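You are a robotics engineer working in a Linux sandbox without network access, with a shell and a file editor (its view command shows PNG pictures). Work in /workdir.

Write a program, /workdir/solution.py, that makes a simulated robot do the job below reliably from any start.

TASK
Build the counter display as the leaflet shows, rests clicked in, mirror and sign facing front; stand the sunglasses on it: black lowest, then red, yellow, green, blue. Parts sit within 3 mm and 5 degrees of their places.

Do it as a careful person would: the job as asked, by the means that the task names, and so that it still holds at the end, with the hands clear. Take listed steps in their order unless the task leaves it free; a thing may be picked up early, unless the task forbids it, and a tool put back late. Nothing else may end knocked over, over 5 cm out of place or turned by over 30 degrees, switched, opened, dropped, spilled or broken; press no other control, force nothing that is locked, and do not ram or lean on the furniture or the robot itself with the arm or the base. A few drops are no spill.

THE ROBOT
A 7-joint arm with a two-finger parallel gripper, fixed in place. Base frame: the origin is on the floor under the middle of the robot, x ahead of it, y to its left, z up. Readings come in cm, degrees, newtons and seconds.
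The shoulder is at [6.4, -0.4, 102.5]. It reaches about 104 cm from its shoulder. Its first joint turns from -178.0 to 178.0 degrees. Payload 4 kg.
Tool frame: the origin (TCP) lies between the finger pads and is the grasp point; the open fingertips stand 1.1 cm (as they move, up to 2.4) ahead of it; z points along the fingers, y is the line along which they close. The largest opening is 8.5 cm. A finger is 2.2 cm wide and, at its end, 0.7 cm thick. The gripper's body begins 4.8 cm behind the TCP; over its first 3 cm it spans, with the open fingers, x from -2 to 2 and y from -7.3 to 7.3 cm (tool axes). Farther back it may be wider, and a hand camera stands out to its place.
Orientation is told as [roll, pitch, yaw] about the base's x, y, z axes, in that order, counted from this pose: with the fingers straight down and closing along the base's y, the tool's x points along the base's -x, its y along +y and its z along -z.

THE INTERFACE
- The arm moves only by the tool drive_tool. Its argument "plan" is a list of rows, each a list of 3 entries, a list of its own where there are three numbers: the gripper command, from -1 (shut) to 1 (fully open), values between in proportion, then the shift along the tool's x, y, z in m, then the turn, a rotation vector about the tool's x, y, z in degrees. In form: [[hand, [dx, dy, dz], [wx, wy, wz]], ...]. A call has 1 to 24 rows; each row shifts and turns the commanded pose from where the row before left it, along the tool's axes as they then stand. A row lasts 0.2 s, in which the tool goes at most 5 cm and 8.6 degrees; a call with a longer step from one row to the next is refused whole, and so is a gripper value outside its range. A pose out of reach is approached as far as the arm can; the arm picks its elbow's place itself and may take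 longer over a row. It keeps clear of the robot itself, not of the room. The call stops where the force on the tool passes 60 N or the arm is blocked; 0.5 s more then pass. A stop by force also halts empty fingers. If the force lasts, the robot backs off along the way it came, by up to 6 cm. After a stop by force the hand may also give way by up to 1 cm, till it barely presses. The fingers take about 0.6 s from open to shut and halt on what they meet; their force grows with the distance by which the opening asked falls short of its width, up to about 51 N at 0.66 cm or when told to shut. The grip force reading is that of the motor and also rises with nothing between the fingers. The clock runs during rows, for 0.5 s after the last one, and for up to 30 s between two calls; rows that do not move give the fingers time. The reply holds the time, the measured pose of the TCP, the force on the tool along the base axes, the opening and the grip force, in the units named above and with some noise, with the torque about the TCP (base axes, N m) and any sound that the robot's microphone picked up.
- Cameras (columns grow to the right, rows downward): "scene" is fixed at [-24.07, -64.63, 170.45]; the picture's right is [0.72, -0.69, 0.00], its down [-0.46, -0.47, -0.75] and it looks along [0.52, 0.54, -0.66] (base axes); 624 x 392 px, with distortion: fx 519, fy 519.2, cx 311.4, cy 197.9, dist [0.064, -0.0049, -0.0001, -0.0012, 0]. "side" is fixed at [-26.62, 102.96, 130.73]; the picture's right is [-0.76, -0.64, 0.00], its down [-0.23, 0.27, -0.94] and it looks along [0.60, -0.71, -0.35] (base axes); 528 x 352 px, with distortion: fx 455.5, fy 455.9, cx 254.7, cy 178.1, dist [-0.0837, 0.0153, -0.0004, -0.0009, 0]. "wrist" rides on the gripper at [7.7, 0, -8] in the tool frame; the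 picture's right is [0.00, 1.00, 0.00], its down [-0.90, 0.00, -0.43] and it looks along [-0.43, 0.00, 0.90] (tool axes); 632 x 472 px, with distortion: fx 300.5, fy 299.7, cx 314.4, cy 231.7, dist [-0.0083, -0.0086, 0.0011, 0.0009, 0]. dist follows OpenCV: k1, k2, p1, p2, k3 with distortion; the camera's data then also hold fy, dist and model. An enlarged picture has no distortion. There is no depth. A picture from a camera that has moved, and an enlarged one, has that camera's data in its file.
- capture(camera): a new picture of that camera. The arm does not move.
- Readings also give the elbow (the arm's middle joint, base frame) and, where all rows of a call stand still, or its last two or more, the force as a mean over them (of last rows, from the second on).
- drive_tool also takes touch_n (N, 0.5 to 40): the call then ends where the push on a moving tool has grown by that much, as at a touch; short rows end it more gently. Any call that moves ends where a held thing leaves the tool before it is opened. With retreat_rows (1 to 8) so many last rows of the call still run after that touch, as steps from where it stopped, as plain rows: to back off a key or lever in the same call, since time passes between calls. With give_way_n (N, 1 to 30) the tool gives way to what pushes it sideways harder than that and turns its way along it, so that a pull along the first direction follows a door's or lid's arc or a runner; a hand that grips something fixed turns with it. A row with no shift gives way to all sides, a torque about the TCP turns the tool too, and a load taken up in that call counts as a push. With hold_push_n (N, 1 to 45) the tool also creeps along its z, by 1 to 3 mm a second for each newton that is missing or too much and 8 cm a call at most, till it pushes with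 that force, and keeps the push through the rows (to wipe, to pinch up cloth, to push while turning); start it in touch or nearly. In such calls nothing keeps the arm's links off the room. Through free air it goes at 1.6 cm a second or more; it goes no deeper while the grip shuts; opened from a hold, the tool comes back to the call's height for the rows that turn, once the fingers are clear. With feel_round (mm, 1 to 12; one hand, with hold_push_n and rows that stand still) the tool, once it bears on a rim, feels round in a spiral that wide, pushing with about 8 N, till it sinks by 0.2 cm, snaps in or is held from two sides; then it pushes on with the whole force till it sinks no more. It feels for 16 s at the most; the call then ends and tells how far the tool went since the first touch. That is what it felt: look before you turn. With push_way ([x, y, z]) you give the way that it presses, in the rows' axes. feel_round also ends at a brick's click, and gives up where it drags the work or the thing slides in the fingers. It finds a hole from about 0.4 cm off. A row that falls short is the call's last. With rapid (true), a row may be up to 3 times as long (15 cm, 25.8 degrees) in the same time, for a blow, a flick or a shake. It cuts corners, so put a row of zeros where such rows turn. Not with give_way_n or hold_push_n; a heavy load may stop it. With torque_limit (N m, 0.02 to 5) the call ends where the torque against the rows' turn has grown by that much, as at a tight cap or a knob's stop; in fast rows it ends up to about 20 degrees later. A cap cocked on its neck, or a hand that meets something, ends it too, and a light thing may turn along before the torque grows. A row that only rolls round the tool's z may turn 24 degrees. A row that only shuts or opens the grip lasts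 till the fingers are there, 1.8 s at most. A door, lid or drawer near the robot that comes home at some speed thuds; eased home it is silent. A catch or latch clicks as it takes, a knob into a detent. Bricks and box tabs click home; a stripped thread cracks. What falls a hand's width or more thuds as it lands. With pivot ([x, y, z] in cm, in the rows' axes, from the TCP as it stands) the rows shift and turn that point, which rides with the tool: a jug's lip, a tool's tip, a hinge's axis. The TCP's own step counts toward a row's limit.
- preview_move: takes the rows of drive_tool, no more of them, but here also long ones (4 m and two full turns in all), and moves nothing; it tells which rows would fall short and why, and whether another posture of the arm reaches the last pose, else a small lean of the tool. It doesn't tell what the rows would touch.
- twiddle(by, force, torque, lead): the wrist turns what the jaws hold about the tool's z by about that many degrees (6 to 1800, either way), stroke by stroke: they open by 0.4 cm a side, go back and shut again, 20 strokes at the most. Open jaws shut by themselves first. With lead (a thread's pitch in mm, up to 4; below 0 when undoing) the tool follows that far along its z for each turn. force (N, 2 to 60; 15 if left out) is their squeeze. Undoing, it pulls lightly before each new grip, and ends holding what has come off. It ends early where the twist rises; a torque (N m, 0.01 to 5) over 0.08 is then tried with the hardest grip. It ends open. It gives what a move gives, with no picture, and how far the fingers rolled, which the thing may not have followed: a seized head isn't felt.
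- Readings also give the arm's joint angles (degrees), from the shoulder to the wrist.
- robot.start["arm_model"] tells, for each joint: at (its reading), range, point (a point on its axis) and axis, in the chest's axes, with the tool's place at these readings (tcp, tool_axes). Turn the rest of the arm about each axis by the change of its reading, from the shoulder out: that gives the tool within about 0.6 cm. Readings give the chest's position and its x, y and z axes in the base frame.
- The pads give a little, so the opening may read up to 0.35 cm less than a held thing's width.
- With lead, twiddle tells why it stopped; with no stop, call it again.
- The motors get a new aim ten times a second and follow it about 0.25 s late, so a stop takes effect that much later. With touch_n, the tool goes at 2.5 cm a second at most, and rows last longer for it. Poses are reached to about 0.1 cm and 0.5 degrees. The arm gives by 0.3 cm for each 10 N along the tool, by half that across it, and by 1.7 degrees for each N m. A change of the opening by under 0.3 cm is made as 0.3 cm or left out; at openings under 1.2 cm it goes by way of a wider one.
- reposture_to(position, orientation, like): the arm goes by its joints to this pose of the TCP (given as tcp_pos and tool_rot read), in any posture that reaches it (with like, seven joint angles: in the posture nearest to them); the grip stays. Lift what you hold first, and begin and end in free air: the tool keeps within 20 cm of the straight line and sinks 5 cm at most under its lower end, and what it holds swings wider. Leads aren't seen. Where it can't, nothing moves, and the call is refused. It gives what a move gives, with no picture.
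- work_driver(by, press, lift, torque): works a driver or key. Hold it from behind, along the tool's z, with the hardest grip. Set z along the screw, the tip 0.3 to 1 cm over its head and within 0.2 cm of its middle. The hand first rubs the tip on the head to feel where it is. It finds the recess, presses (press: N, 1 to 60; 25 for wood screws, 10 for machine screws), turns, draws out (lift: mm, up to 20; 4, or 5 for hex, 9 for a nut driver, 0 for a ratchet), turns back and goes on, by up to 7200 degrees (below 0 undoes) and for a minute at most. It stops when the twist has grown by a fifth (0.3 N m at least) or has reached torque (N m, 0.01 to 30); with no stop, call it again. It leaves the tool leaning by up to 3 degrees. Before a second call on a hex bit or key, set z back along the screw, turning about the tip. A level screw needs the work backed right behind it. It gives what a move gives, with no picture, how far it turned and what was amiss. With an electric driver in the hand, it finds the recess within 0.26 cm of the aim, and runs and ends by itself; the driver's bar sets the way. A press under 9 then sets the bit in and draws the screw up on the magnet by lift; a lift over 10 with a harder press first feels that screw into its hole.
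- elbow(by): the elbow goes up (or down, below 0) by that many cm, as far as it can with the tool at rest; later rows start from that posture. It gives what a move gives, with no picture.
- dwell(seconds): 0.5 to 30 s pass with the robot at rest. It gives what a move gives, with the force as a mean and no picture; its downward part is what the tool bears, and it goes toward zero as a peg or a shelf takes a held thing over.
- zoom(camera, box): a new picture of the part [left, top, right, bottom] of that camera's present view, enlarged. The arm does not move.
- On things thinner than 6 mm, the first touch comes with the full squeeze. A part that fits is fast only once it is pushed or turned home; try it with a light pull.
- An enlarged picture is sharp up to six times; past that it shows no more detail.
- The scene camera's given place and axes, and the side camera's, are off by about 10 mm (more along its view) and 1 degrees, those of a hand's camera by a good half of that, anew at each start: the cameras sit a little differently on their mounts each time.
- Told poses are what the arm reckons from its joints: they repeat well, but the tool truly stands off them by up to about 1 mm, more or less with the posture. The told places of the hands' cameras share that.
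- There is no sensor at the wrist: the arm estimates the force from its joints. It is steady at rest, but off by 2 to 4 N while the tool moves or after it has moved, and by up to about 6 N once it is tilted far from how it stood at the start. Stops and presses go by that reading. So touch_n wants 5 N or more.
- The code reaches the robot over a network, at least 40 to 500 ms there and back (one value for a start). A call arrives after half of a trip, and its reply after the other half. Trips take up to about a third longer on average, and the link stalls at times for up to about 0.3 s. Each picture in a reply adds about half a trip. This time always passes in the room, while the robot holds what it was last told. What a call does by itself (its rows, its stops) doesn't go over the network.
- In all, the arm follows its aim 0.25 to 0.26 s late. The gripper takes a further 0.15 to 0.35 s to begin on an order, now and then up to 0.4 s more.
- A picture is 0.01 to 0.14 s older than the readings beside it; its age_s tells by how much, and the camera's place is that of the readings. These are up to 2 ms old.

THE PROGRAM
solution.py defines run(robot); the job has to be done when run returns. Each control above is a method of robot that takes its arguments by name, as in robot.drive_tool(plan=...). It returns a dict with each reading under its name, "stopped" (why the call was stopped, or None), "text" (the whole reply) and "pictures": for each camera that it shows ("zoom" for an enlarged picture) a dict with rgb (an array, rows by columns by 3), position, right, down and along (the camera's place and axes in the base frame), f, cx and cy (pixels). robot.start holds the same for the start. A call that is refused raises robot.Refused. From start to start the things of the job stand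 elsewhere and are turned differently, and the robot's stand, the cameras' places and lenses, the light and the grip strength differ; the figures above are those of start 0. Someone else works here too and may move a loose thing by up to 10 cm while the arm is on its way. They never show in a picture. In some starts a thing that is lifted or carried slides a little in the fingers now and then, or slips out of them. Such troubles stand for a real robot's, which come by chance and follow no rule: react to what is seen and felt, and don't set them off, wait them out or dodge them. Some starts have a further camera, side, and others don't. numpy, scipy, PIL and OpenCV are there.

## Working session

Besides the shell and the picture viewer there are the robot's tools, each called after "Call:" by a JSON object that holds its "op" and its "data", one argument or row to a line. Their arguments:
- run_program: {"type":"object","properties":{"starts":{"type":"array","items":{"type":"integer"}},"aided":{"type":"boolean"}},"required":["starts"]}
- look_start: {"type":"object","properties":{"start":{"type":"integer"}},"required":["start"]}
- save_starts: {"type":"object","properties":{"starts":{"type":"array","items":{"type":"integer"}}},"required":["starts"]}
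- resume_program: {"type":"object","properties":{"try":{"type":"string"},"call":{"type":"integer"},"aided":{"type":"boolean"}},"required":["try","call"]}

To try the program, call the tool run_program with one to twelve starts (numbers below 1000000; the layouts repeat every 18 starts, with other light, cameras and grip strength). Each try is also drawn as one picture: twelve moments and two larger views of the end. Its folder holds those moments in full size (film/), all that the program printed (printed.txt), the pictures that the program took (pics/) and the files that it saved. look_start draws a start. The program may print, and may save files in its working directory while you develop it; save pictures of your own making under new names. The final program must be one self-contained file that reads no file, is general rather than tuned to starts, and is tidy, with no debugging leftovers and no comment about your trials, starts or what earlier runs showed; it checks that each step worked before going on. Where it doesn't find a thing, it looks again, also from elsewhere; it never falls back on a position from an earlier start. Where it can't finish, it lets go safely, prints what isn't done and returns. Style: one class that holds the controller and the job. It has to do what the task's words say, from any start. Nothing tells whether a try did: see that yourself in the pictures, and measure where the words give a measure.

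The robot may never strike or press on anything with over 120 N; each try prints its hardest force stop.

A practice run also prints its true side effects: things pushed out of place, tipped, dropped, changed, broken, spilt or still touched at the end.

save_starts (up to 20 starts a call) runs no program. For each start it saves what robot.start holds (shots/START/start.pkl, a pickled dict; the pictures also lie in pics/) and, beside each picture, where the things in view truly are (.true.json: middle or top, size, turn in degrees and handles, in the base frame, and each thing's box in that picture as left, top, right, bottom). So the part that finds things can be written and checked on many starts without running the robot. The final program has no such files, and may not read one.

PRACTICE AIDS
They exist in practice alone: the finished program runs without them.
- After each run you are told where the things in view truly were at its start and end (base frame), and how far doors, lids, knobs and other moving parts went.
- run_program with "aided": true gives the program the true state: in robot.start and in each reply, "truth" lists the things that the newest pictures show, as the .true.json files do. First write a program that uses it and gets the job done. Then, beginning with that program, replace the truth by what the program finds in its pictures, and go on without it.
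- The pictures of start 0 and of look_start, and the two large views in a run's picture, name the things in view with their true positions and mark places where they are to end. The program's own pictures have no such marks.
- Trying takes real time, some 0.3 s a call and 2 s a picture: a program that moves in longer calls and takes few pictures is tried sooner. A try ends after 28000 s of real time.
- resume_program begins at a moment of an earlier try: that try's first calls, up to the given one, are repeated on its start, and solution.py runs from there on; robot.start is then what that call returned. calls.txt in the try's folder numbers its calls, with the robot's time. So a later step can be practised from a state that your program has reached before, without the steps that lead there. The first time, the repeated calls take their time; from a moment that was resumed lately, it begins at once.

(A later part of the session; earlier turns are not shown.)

Call:
{"op": "run_program", "data": {
  "starts": [127,128,129]
}}

```text
start 127: the program ran to its end; ended at 347 s after 204 calls; force stops 0; side effects: none; picture: runs/080_start127/film.png
truly, at the start (base frame, cm): stepped side middle [55.1, 26.2, 84.3], turned -90.0 degrees; stepped side middle [55.1, -1.2, 84.3], turned -90.0 degrees; display shelf middle [39.8, 40.5, 75.6], turned -90.0 degrees; black display sunglasses middle [58.1, -12.7, 77.3], turned -90.0 degrees; display shelf middle [45.8, 40.5, 75.6], turned -90.0 degrees; red display sunglasses middle [40.1, -12.7, 77.3], turned -90.0 degrees; display shelf middle [51.8, 40.5, 75.6], turned -90.0 degrees; yellow display sunglasses middle [64.1, -12.7, 77.3], turned -90.0 degrees; display shelf middle [57.8, 40.5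, 75.6], turned -90.0 degrees; green display sunglasses middle [46.1, -12.7, 77.3], turned -90.0 degrees; display shelf middle [65.1, 43.6, 75.6], turned 93.0 degrees; blue display sunglasses middle [52.1, -12.7, 77.3], turned -90.0 degrees; display mirror middle [69.8, -16.0, 80.5], turned -90.0 degrees; name sign middle [69.8, 40.5, 76.7], turned -90.0 degrees; nose rest middle [40.3, -25.5, 77.6], turned -90.0 degrees; nose rest middle [46.3, -25.5, 77.6], turned -90.0 degrees
truly, at the end (base frame, cm): stepped side middle [56.1, 20.7, 84.7], turned -90.0 degrees; stepped side middle [56.1, 4.3, 84.7], turned -90.0 degrees; display shelf middle [45.5, 12.5, 78.8], turned -90.0 degrees; black display sunglasses middle [58.2, -12.7, 77.3], turned -90.0 degrees; display shelf middle [55.1, 12.6, 84.4], turned -90.0 degrees; red display sunglasses middle [40.2, -12.7, 77.3], turned -90.0 degrees; display shelf middle [50.3, 12.5, 81.6], turned -90.0 degrees; yellow display sunglasses middle [64.2, -12.7, 77.3], turned -90.0 degrees; display shelf middle [59.9, 12.6, 87.2], turned -90.0 degrees; green display sunglasses middle [46.2, -12.7, 77.3], turned -90.0 degrees; display shelf middle [65.1, 43.6, 75.6], turned 93.0 degrees; blue display sunglasses middle [52.2, -12.7, 77.3], turned -90.0 degrees; display mirror middle [69.8, -16.0, 80.5], turned -90.0 degrees; name sign middle [69.8, 40.5, 76.7], turned -90.0 degrees; nose rest middle [40.3, -25.5, 77.6], turned -90.0 degrees; nose rest middle [46.3, -25.5, 77.6], turned -90.0 degrees
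Not in place: shelf 5
Not in place: rest 1
Not in place: rest 2
Not in place: rest 3
Not in place: rest 4
Not in place: rest 5
Not in place: sign 1
Not in place: mirror 1
Not in place: glasses 1
Not in place: glasses 2
Not in place: glasses 3
Not in place: glasses 4
Not in place: glasses 5

start 128: the program ran to its end; ended at 1213 s after 627 calls; force stops 0; side effects: none; picture: runs/080_start128/film.png
truly, at the start (base frame, cm): stepped side middle [50.1, 16.2, 84.3], turned -90.0 degrees; stepped side middle [50.1, -11.2, 84.3], turned -90.0 degrees; display shelf middle [34.8, 30.5, 75.6], turned -90.0 degrees; black display sunglasses middle [53.1, -22.7, 77.3], turned -90.0 degrees; display shelf middle [40.8, 30.5, 75.6], turned -90.0 degrees; red display sunglasses middle [35.1, -22.7, 77.3], turned -90.0 degrees; display shelf middle [46.8, 30.5, 75.6], turned -90.0 degrees; yellow display sunglasses middle [59.1, -22.7, 77.3], turned -90.0 degrees; display shelf middle [52.8, 30.5, 75.6], turned -90.0 degrees; green display sunglasses middle [41.1, -22.7, 77.3], turned -90.0 degrees; display shelf middle [58.8, 30.5, 75.6], turned -90.0 degrees; blue display sunglasses middle [47.1, -22.7, 77.3], turned -90.0 degrees; display mirror middle [64.8, -26.0, 80.5], turned -90.0 degrees; name sign middle [64.8, 30.5, 76.7], turned -90.0 degrees; nose rest middle [35.3, -35.5, 77.6], turned -90.0 degrees; nose rest middle [41.3, -35.5, 77.6], turned -90.0 degrees
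truly, at the end (base frame, cm): stepped side middle [51.0, 10.7, 84.7], turned -90.0 degrees; stepped side middle [51.0, -5.7, 84.7], turned -90.0 degrees; display shelf middle [40.4, 2.5, 78.8], turned -90.0 degrees; black display sunglasses middle [40.0, 2.5, 81.4], turned -90.0 degrees; display shelf middle [45.2, 2.5, 81.6], turned -90.0 degrees; red display sunglasses middle [44.8, 2.5, 84.2], turned -89.0 degrees; display shelf middle [50.0, 2.5, 84.4], turned -90.0 degrees; yellow display sunglasses middle [49.6, 2.6, 87.0], turned -90.0 degrees; display shelf middle [59.6, 2.5, 90.0], turned -90.0 degrees; green display sunglasses middle [54.4, 2.5, 89.8], turned -89.0 degrees; display shelf middle [54.8, 2.5, 87.2], turned -90.0 degrees; blue display sunglasses middle [59.2, 2.5, 92.6], turned -89.0 degrees; display mirror middle [63.0, 2.5, 95.8], turned -90.0 degrees; name sign middle [36.9, 2.5, 77.1], turned -90.0 degrees; nose rest middle [40.3, 2.5, 80.8], turned -90.0 degrees; nose rest middle [45.1, 2.5, 83.6], turned -90.0 degrees

start 129: the program ran to its end; ended at 800 s after 561 calls; force stops 0; side effects: none; picture: runs/080_start129/film.png
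truly, at the start (base frame, cm): stepped side middle [60.1, 31.2, 84.3], turned -90.0 degrees; stepped side middle [60.1, 3.8, 84.3], turned -90.0 degrees; display shelf middle [44.8, 45.5, 75.6], turned -90.0 degrees; black display sunglasses middle [63.1, -7.7, 77.3], turned -90.0 degrees; display shelf middle [50.8, 45.5, 75.6], turned -90.0 degrees; red display sunglasses middle [45.1, -7.7, 77.3], turned -90.0 degrees; display shelf middle [56.8, 45.5, 75.6], turned -90.0 degrees; yellow display sunglasses middle [69.1, -7.7, 77.3], turned -90.0 degrees; display shelf middle [62.8, 45.5, 75.6], turned -90.0 degrees; green display sunglasses middle [51.1, -7.7, 77.3], turned -90.0 degrees; display shelf middle [68.8, 45.5, 75.6], turned -90.0 degrees; blue display sunglasses middle [57.1, -7.7, 77.3], turned -90.0 degrees; display mirror middle [74.8, -11.0, 80.5], turned -90.0 degrees; name sign middle [74.8, 45.5, 76.7], turned -90.0 degrees; nose rest middle [45.3, -20.5, 77.6], turned -90.0 degrees; nose rest middle [51.3, -20.5, 77.6], turned -90.0 degrees
truly, at the end (base frame, cm): stepped side middle [61.1, 25.7, 84.7], turned -90.0 degrees; stepped side middle [61.1, 9.3, 84.7], turned -90.0 degrees; display shelf middle [50.6, 17.6, 78.8], turned -90.0 degrees; black display sunglasses middle [50.2, 17.5, 81.4], turned -90.0 degrees; display shelf middle [55.4, 17.6, 81.6], turned -90.0 degrees; red display sunglasses middle [54.9, 17.4, 84.2], turned -90.0 degrees; display shelf middle [60.2, 17.5, 84.4], turned -90.0 degrees; yellow display sunglasses middle [59.8, 17.5, 87.0], turned -89.0 degrees; display shelf middle [65.0, 17.5, 87.2], turned -90.0 degrees; green display sunglasses middle [64.5, 17.5, 89.8], turned -90.0 degrees; display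 shelf middle [69.8, 17.5, 90.0], turned -90.0 degrees; blue display sunglasses middle [69.3, 17.6, 92.6], turned -90.0 degrees; display mirror middle [73.1, 17.5, 95.8], turned -90.0 degrees; name sign middle [47.1, 17.5, 77.1], turned -90.0 degrees; nose rest middle [50.5, 17.6, 80.8], turned -90.0 degrees; nose rest middle [55.3, 17.6, 83.6], turned -90.0 degrees
```

View /workdir/runs/080_start127/film.png

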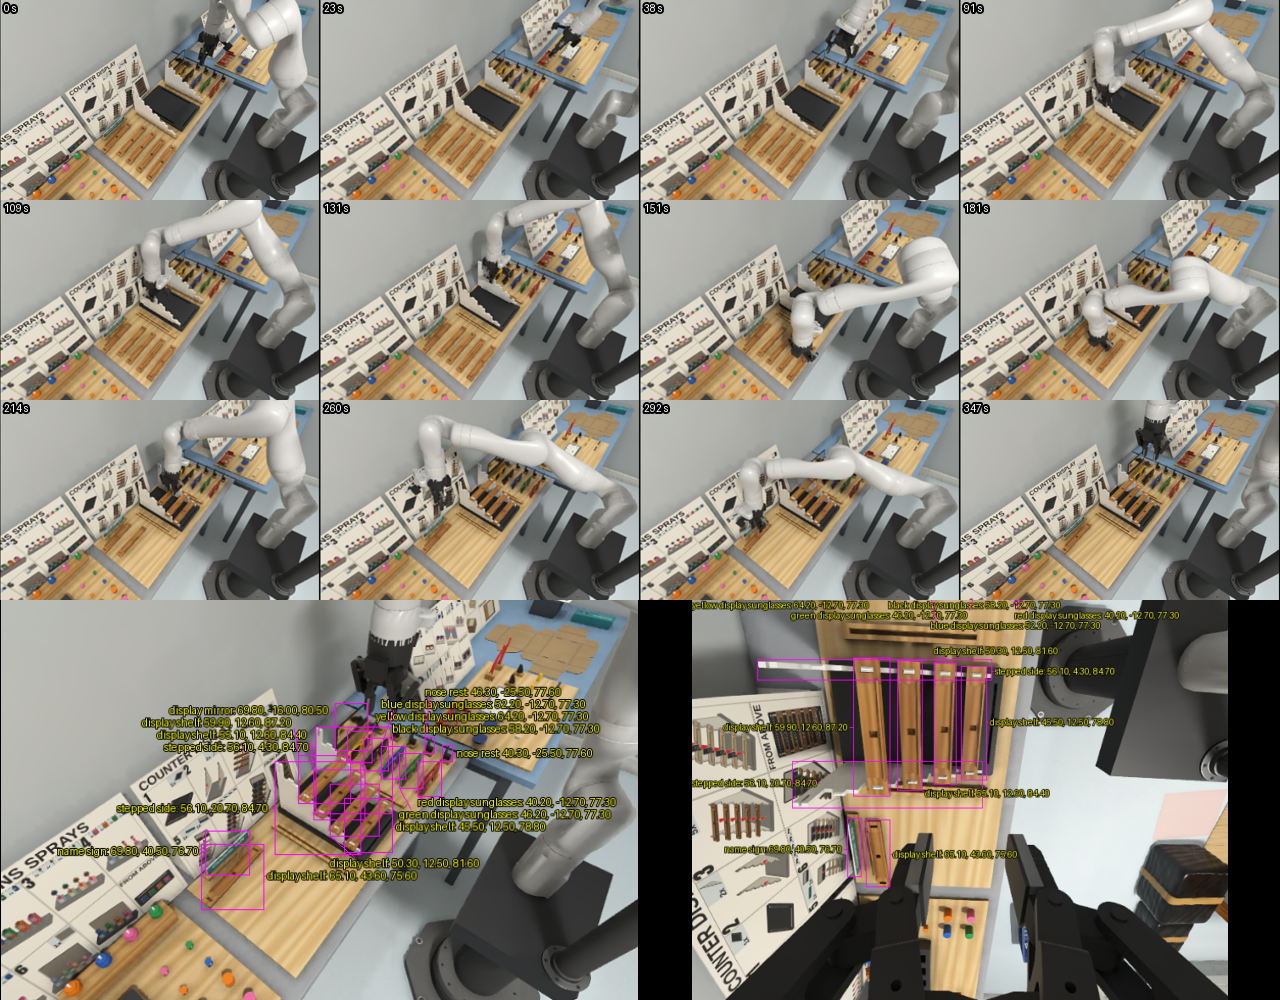

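```bash
cd /workdir && tail -50 runs/080_start127/calls.txt | cut -c1-220; ls runs/080_start127/pics | tail -30
```

```text
155 242.0 s zoom
156 243.8 s drive_tool
157 243.8 s zoom
158 244.2 s zoom
159 244.3 s zoom
160 245.8 s drive_tool
161 246.8 s drive_tool
162 248.7 s drive_tool
163 250.1 s drive_tool
164 252.9 s drive_tool
165 253.0 s zoom
166 253.3 s zoom
167 253.4 s zoom
168 259.8 s drive_tool
169 262.3 s drive_tool
170 262.4 s zoom
171 268.3 s drive_tool
172 269.9 s drive_tool
173 269.9 s zoom
174 275.7 s drive_tool
175 277.3 s drive_tool
176 277.3 s zoom
177 283.0 s drive_tool
178 284.5 s drive_tool
179 284.6 s zoom
180 290.2 s drive_tool
181 291.8 s drive_tool
182 291.8 s zoom
183 297.6 s drive_tool
184 299.1 s drive_tool
185 299.2 s zoom
186 305.0 s drive_tool
187 306.6 s drive_tool
188 306.6 s zoom
189 312.3 s drive_tool
190 313.8 s drive_tool
191 313.9 s zoom
192 319.6 s drive_tool
193 321.1 s drive_tool
194 321.1 s zoom
195 327.1 s drive_tool
196 328.6 s drive_tool
197 328.7 s zoom
198 334.4 s drive_tool
199 335.9 s drive_tool
200 336.0 s zoom
201 341.8 s drive_tool
202 343.4 s drive_tool
203 343.4 s zoom
204 347.3 s drive_tool
189_zoom.json
189_zoom.png
190_zoom.json
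190_zoom.png
191_zoom.json
191_zoom.png
195_zoom.json
195_zoom.png
198_zoom.json
198_zoom.png
202_zoom.json
202_zoom.png
205_zoom.json
205_zoom.png
209_zoom.json
209_zoom.png
212_zoom.json
212_zoom.png
215_zoom.json
215_zoom.png
219_zoom.json
219_zoom.png
222_zoom.json
222_zoom.png
225_zoom.json
225_zoom.png
229_zoom.json
229_zoom.png
232_zoom.json
232_zoom.png
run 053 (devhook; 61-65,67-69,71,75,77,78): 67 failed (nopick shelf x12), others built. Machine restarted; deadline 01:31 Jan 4
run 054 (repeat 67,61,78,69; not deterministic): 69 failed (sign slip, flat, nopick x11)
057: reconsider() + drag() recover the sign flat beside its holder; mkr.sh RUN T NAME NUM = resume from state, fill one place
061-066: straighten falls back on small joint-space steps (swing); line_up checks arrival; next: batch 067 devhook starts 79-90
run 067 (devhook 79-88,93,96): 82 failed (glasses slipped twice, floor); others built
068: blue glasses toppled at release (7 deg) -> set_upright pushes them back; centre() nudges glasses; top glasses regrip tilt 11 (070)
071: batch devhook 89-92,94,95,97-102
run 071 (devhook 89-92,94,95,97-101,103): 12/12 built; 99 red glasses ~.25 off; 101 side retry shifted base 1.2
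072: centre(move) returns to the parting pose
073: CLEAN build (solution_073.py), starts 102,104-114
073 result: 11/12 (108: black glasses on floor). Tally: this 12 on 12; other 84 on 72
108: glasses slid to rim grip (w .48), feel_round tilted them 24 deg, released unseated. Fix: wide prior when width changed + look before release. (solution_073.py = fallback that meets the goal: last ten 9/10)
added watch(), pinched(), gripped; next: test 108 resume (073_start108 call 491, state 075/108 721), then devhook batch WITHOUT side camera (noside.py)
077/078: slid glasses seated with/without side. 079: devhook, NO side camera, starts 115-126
```

```bash
cd /workdir && cat src/d_ctl.py
```

```text
# ---------------------------------------------------------------------------- the job


class DisplayBuilder:
    """Drives the arm, keeps track of the parts by sight, and builds the display."""

    def __init__(self, robot):
        self.robot = robot
        self.heard = ""
        self.read(robot.start)
        self.opening = self.width
        self.arm = robot.start["arm_model"]
        self.chest = shift(*robot.start["chest position"])
        self.chest[:3, :3] = np.array(robot.start["chest axes"]).T
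        self.first_tool = inverse(self.chest) @ self.tool
        points = apply(self.chest, self.arm["point"])
        self.shoulder = np.r_[points[0, :2], points[1, 2]]
        self.upper_arm = np.linalg.norm(points[3] - points[1])
        self.forearm = np.linalg.norm(points[5] - points[3])
        self.hand_length = np.linalg.norm(apply(self.chest, self.arm["tcp"]) - points[5])
        self.cameras = {name: Record(name=name, told=camera_pose(picture), mount=np.eye(4), wood=None,
                                     f=picture["f"], centre=np.array([picture["cx"], picture["cy"]]),
                                     size=np.array(picture["rgb"].shape[1::-1]))
                        for name, picture in robot.start["pictures"].items()}
        self.wrist = self.cameras.pop("wrist")
        self.wrist_seat = inverse(self.tool) @ self.wrist.told
        self.tray, self.base = Record(shape=TRAY, pose=None), Record(shape=BASE, pose=None)
        self.room = np.zeros((0, 4, 4))
        self.parts = []
        for name, number in PLACES:
            colour = GLASSES_ORDER[number] if name == "glasses" else None
            shape = Record(**vars(KINDS[name].shape))
            if colour:
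                shape.tint, shape.body = TINTS[colour], TINTS[colour] + shape.body
            self.parts.append(Record(name=name, colour=colour, kind=KINDS[name], shape=shape,
                                     pose=None, last=None, hunch=None, place=None, sits=False, clicked=False,
                                     failed=[]))
        self.held, self.gripped = None, self.width
        self.built = {}
        self.doubt = None
        self.random = np.random.default_rng(0)

    # ------------------------------------------------------------------------ the arm

    def read(self, reply):
        """Takes over the readings of a reply. Out of contact, the tool is where it is aimed."""
        self.tool = shift(*reply["tcp_pos"])
        self.tool[:3, :3] = Rotation.from_euler("xyz", reply["tool_rot"], degrees=True).as_matrix()
        self.aim = self.tool = self.tool @ DOWN
        self.width = reply["width"]
        self.force = np.array(reply["force"])
        self.joints = np.array(reply["joint angles"])
        self.elbow = np.array(reply["elbow"])
        self.stopped = reply.get("stopped")
        lines = reply.get("text", "").splitlines()
        self.fell_short = any(line.startswith("out of reach") for line in lines)
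        self.heard += " ".join(line for line in lines if line.startswith("heard"))

    def posture(self, poses):
        """For tool poses, with the elbow up: the room left before the arm's limits (negative
        where it can't get there), the wrist's bend and the last joint's angle."""
        poses = np.array(poses)
        way = poses[:, :3, 2]
        span = poses[:, :3, 3] - self.hand_length * way - self.shoulder
        length = np.linalg.norm(span, axis=1, keepdims=True)
        ahead = span / length
        up = (0, 0, 1) - ahead * ahead[:, 2:]
        up /= np.linalg.norm(up, axis=1, keepdims=True)
        near = (length ** 2 + self.upper_arm ** 2 - self.forearm ** 2) / (2 * length)
        elbow = near * ahead + np.sqrt(np.maximum(self.upper_arm ** 2 - near ** 2, 0)) * up
        forward = (elbow * span)[:, :2].sum(1) / np.linalg.norm(span[:, :2], axis=1)
        forearm = span - elbow
        forearm /= np.linalg.norm(forearm, axis=1, keepdims=True)
        bend = np.degrees(np.arccos(np.clip((forearm * way).sum(1), -1, 1)))
        roll = np.degrees(np.arctan2((forearm * poses[:, :3, 1]).sum(1),
                                     (forearm * poses[:, :3, 0]).sum(1)))
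        room = np.min([self.upper_arm + self.forearm - 0.7 - length[:, 0], length[:, 0] - 27,
                       (112 - bend) / 2, (bend - 12) / 2, forward - 3], axis=0)
        return room, bend, roll

    def eased(self, pose):
        """The pose, leaned about the TCP just enough to be in reach."""
        if self.posture([pose])[0][0] >= 0:
            return pose
        out = pose[:3, 3] - self.shoulder
        axis = np.cross(out, (0, 0, 1)) / np.linalg.norm(out[:2])
        angles = np.radians(sorted(np.arange(-40, 60, 0.5), key=abs))
        poses = np.tile(pose, (len(angles), 1, 1))
        poses[:, :3, :3] = Rotation.from_rotvec(angles[:, None] * axis).as_matrix() @ pose[:3, :3]
        too_flat = poses[:, 2, 2] > max(pose[2, 2], -0.5) + 1e-6
        return poses[np.argmax(np.minimum(self.posture(poses)[0], 0) - 100 * too_flat)]

    def run_rows(self, poses, **guards):
        """Leads the tool through the poses, one row each. Tells whether it went all the way."""
        grip = float(np.clip(self.opening / 4.25 - 1, -1, 1))
        poses = list(poses) + [poses[-1]]
        for first in range(0, len(poses), 24):
            batch = poses[first:first + 24]
            steps = [inverse(a) @ b for a, b in zip([self.aim] + batch, batch)]
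            plan = [[grip, (step[:3, 3] / 100).tolist(), np.degrees(rotation_vector(step)).tolist()]
                    for step in steps]
            self.read(self.robot.drive_tool(plan=plan, **guards))
            if self.stopped or self.fell_short:
                return False
            if first + 24 < len(poses):
                self.aim = batch[-1]
        return True

    def follow(self, path, pace=4.0, **guards):
        """Goes along a path of poses at this pace (cm a row), starting and ending gently."""
        path = [self.aim] + list(path)
        costs = [max(distance, angle / 1.8) for distance, angle in map(difference, path, path[1:])]
        marks = np.r_[0, np.cumsum(costs)]
        stops, done = [], 0.0
        while done < marks[-1] - 1e-6 or not stops:
            done = min(marks[-1], done + min(pace, 1.2 + done, 0.8 + (marks[-1] - done) / 2))
            stops.append(done)
        poses = []
        for stop in stops:
            index = int(np.clip(np.searchsorted(marks, stop) - 1, 0, len(costs) - 1))
            share = (stop - marks[index]) / costs[index] if costs[index] > 1e-9 else 1.0
            start, end = path[index], path[index + 1]
            pose = start @ spin(rotation_vector(inverse(start) @ end) * share)
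            pose[:3, 3] = start[:3, 3] + (end[:3, 3] - start[:3, 3]) * share
            poses.append(pose)
        return self.run_rows(poses, **guards)

    def settle(self, pose):
        """Takes out what is left between the tool and a pose that it has been sent to."""
        for _ in range(2):
            if alike(self.tool, pose, 0.07, 0.3):
                break
            self.follow([pose], pace=1.0)

    def set_opening(self, opening):
        aim, self.opening = self.aim, opening
        if self.run_rows([aim]):
            self.aim = aim

    def joints_for(self, pose):
        """Joint angles that put the tool at this pose with the elbow up."""
        span = pose[:3, 3] - self.hand_length * pose[:3, 2] - self.shoulder
        _, bend, roll = self.posture([pose])
        length, a, b = np.linalg.norm(span), self.upper_arm, self.forearm
        lift = np.arccos(span[2] / length) - np.arccos((a * a + length ** 2 - b * b) / (2 * a * length))
        fold = np.pi - np.arccos((a * a + b * b - length ** 2) / (2 * a * b))
        return np.array([np.degrees(np.arctan2(span[1], span[0])), np.degrees(lift), 0,
                         np.degrees(fold), 0, bend[0], np.clip(roll[0], -170, 170)])

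    def twisted(self):
        """Tells whether the wrist is bent backward or far aside, or the elbow has swung out."""
        return self.joints[5] < 0 or np.abs(self.joints[[2, 4]]).max() > 80

    def swing(self, joints):
        """Takes the arm by its joints to about these angles. Tells whether it has found a way."""
        pose = self.chest
        for point, axis, change in zip(self.arm["point"], self.arm["axis"], np.radians(joints - self.arm["at"])):
            pose = pose @ about(point, spin(np.multiply(axis, change)))
        pose = pose @ self.first_tool @ inverse(DOWN)
        angles = Rotation.from_matrix(pose[:3, :3]).as_euler("xyz", degrees=True)
        with contextlib.suppress(self.robot.Refused):
            self.read(self.robot.reposture_to(position=pose[:3, 3].tolist(), orientation=angles.tolist(),
                                              like=joints.tolist()))
            return True
        return False

    def straighten(self):
        """Lifts the hand high over the work, and there turns it upright, with the elbow up and the
        wrist unwound: at once or else in steps, by way of a posture with the hand held up."""
        height = self.shoulder[2] + 14
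        self.follow([self.eased(shift(0, 0, rise) @ self.aim)
                     for rise in np.linspace(0, max(height - self.tool[2, 3], 0), 12)[1:]])
        x, y = self.tool[:2, 3] - self.shoulder[:2]
        bearing = turn("z", np.clip(np.degrees(np.arctan2(y, x)), -45, 45))
        goal = self.joints_for(shift(*self.shoulder[:2], height) @ bearing @ shift(42) @ turn("z", 180) @ DOWN)
        raised = (self.joints + goal) / 2
        raised[[1, 3, 5]] = 15, 75, 0
        if not self.swing(goal):
            for joints in np.r_[np.linspace(self.joints, raised, 9)[1:], np.linspace(raised, goal, 9)[1:]]:
                self.swing(joints)

    def raise_elbow(self):
        """The elbow sags to one side as the hand turns; this brings it back up."""
        sag = self.shoulder[2] + self.upper_arm * np.cos(np.radians(self.joints_for(self.tool)[1])) - self.elbow[2]
        if sag > 2.5:
            with contextlib.suppress(self.robot.Refused):
                self.read(self.robot.elbow(by=float(sag)))

    def lift(self, height, **guards):
        return self.follow([self.eased(shift(0, 0, height) @ self.aim)], **guards)

    def unload(self, free):
        """Backs off until the tool bears no more than it did in free air."""
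        for _ in range(4):
            load = self.force[2] - free[2]
            if load < 3.5:
                break
            self.lift((load - 1) / 24, pace=0.5)

    # ------------------------------------------------------------------------ the room

    def pose_of(self, thing):
        """A thing's pose is kept in the tool's frame while it is held."""
        return self.tool @ thing.pose if thing is self.held else thing.pose

    def put(self, thing, pose):
        thing.pose = inverse(self.tool) @ pose if thing is self.held else pose

    def things(self, *without):
        """All things whose place is known, but for some."""
        return [thing for thing in [self.tray, self.base] + self.parts
                if thing.pose is not None and all(thing is not other for other in without)]

    def solids(self, *without):
        return np.concatenate([self.room] + [self.pose_of(thing) @ thing.shape.solids
                                             for thing in self.things(*without)])

    def standing(self, level, *without):
        """The solids that rise above this level."""
        solids = self.solids(*without)
        return solids[solids[:, 2, 3] + np.abs(solids[:, 2, :3]).sum(1) > level + 0.2]

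    def gaps(self, poses, limit=2.0):
        """How far the hand, and what it holds, would be from everything else at these poses."""
        body = hand_boxes(max(self.width, self.opening))
        if self.held:
            body = np.concatenate([body, self.held.pose @ self.held.shape.solids])
        return clearance(np.array(poses)[:, None] @ body, self.solids(self.held), limit)

    def route(self, goal, height, back):
        """A path to the goal: up to a height, drawn back toward the robot, across, and down."""
        corners = [self.aim]
        for pose in (self.aim, goal):
            if height or back:
                corners.append(shift(-back, 0, max(height - pose[2, 3], 0)) @ pose)
        corners.append(goal)
        best = None
        for extra in (0, 1, -1):
            path = []
            for index, (start, end) in enumerate(zip(corners, corners[1:])):
                turns = extra if index == len(corners) // 2 - 1 else 0
                distance, angle = difference(start, end)
                count = int(max(distance / 1.5, (angle + 360 * abs(turns)) / 5)) + 1
                path += glide(start, end, np.arange(1, count + 1) / count, turns)
            path = [self.eased(pose) for pose in path[:-1]] + [goal]
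            roll = np.unwrap(np.r_[self.joints[6], self.posture([self.aim] + path)[2]], period=360)[1:]
            strain = np.abs(np.diff(roll)).sum() + 3 * max(abs(roll[-1]) - 165, 0)
            strain += 1000 * (np.abs(roll[1:]).max() > max(200, abs(roll[0]) + 5))
            if best is None or strain < best[0]:
                best = strain, path
            if strain < 120:
                break
        return best[1]

    def clear_route(self, goal):
        """The shortest of some routes to the goal that keeps clear of the room."""
        ends = self.gaps([self.aim, goal])
        floor = (goal if self.tray.pose is None else self.tray.pose)[2, 3]
        low = max(self.aim[2, 3], goal[2, 3])
        choices = [(0, 0)] + sorted(((max(low, floor + 10) + rise, back) for rise in (0, 4, 9, 15, 22, 30)
                                     for back in (0, 6, 14)), key=lambda choice: choice[0] + 0.7 * choice[1])
        best = None
        for height, back in choices:
            path = self.route(goal, height, back)
            points = np.array(path)[:, :3, 3]
            wanted = np.minimum(ends[0] + 0.15 * np.linalg.norm(points - self.aim[:3, 3], axis=1),
                                ends[1] + 0.15 * np.linalg.norm(points - goal[:3, 3], axis=1))
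            spare = (self.gaps(path) - np.minimum(wanted - 0.15, 1.8)).min()
            spare = min(spare, self.posture(path)[0].min() + 0.5)
            if best is None or spare > best[0]:
                best = spare, path
            if spare >= 0:
                break
        return best[1]

    def travel(self, goal):
        """Goes to the goal, from a fresh posture if the arm gets stuck. Tells whether it is there."""
        arrived = self.follow(self.clear_route(goal))
        if self.fell_short and (self.twisted() or abs(self.joints[6]) > 172):
            self.straighten()
            arrived = self.follow(self.clear_route(goal))
        if arrived and self.gaps([goal])[0] > 1:
            self.raise_elbow()
        if arrived and not alike(self.tool, goal, 0.3, 1):
            arrived = self.follow([goal])
        return arrived

    # ------------------------------------------------------------------------ looking

    def look(self, points=None, margin=1.0, camera=None):
        """A picture, from the hand's camera if no other is named, enlarged to these points."""
        camera = camera or self.wrist
        body = self.tool @ grown(hand_boxes(self.width), 0.15)
        if camera is self.wrist:
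            place, body = self.tool @ self.wrist_seat, body[:13]
        else:
            joints = [self.shoulder - (0, 0, 30), self.shoulder, self.elbow,
                      apply(self.tool, (0, 0, -self.hand_length))]
            place = camera.told
            body = np.concatenate([body] + [beam(*ends, 5.5) for ends in zip(joints, joints[1:])])
        size = camera.size
        low, extent = np.zeros(2), size.astype(float)
        if points is not None:
            pixels, depth = project(Record(pose=place @ camera.mount, **vars(camera)), np.reshape(points, (-1, 3)))
            border = (margin * camera.f / depth)[:, None]
            first = np.clip((pixels - border).min(0), 0, size)
            last = np.clip((pixels + border).max(0), 0, size)
            extent = size * np.clip(((last - first) / size).max(), 0.18, 1)
            low = np.clip((first + last - extent) / 2, 0, size - extent)
        box = np.r_[low, low + extent].round().astype(int).tolist()
        return make_view(self.robot.zoom(camera=camera.name, box=box)["pictures"]["zoom"], camera, body)
```

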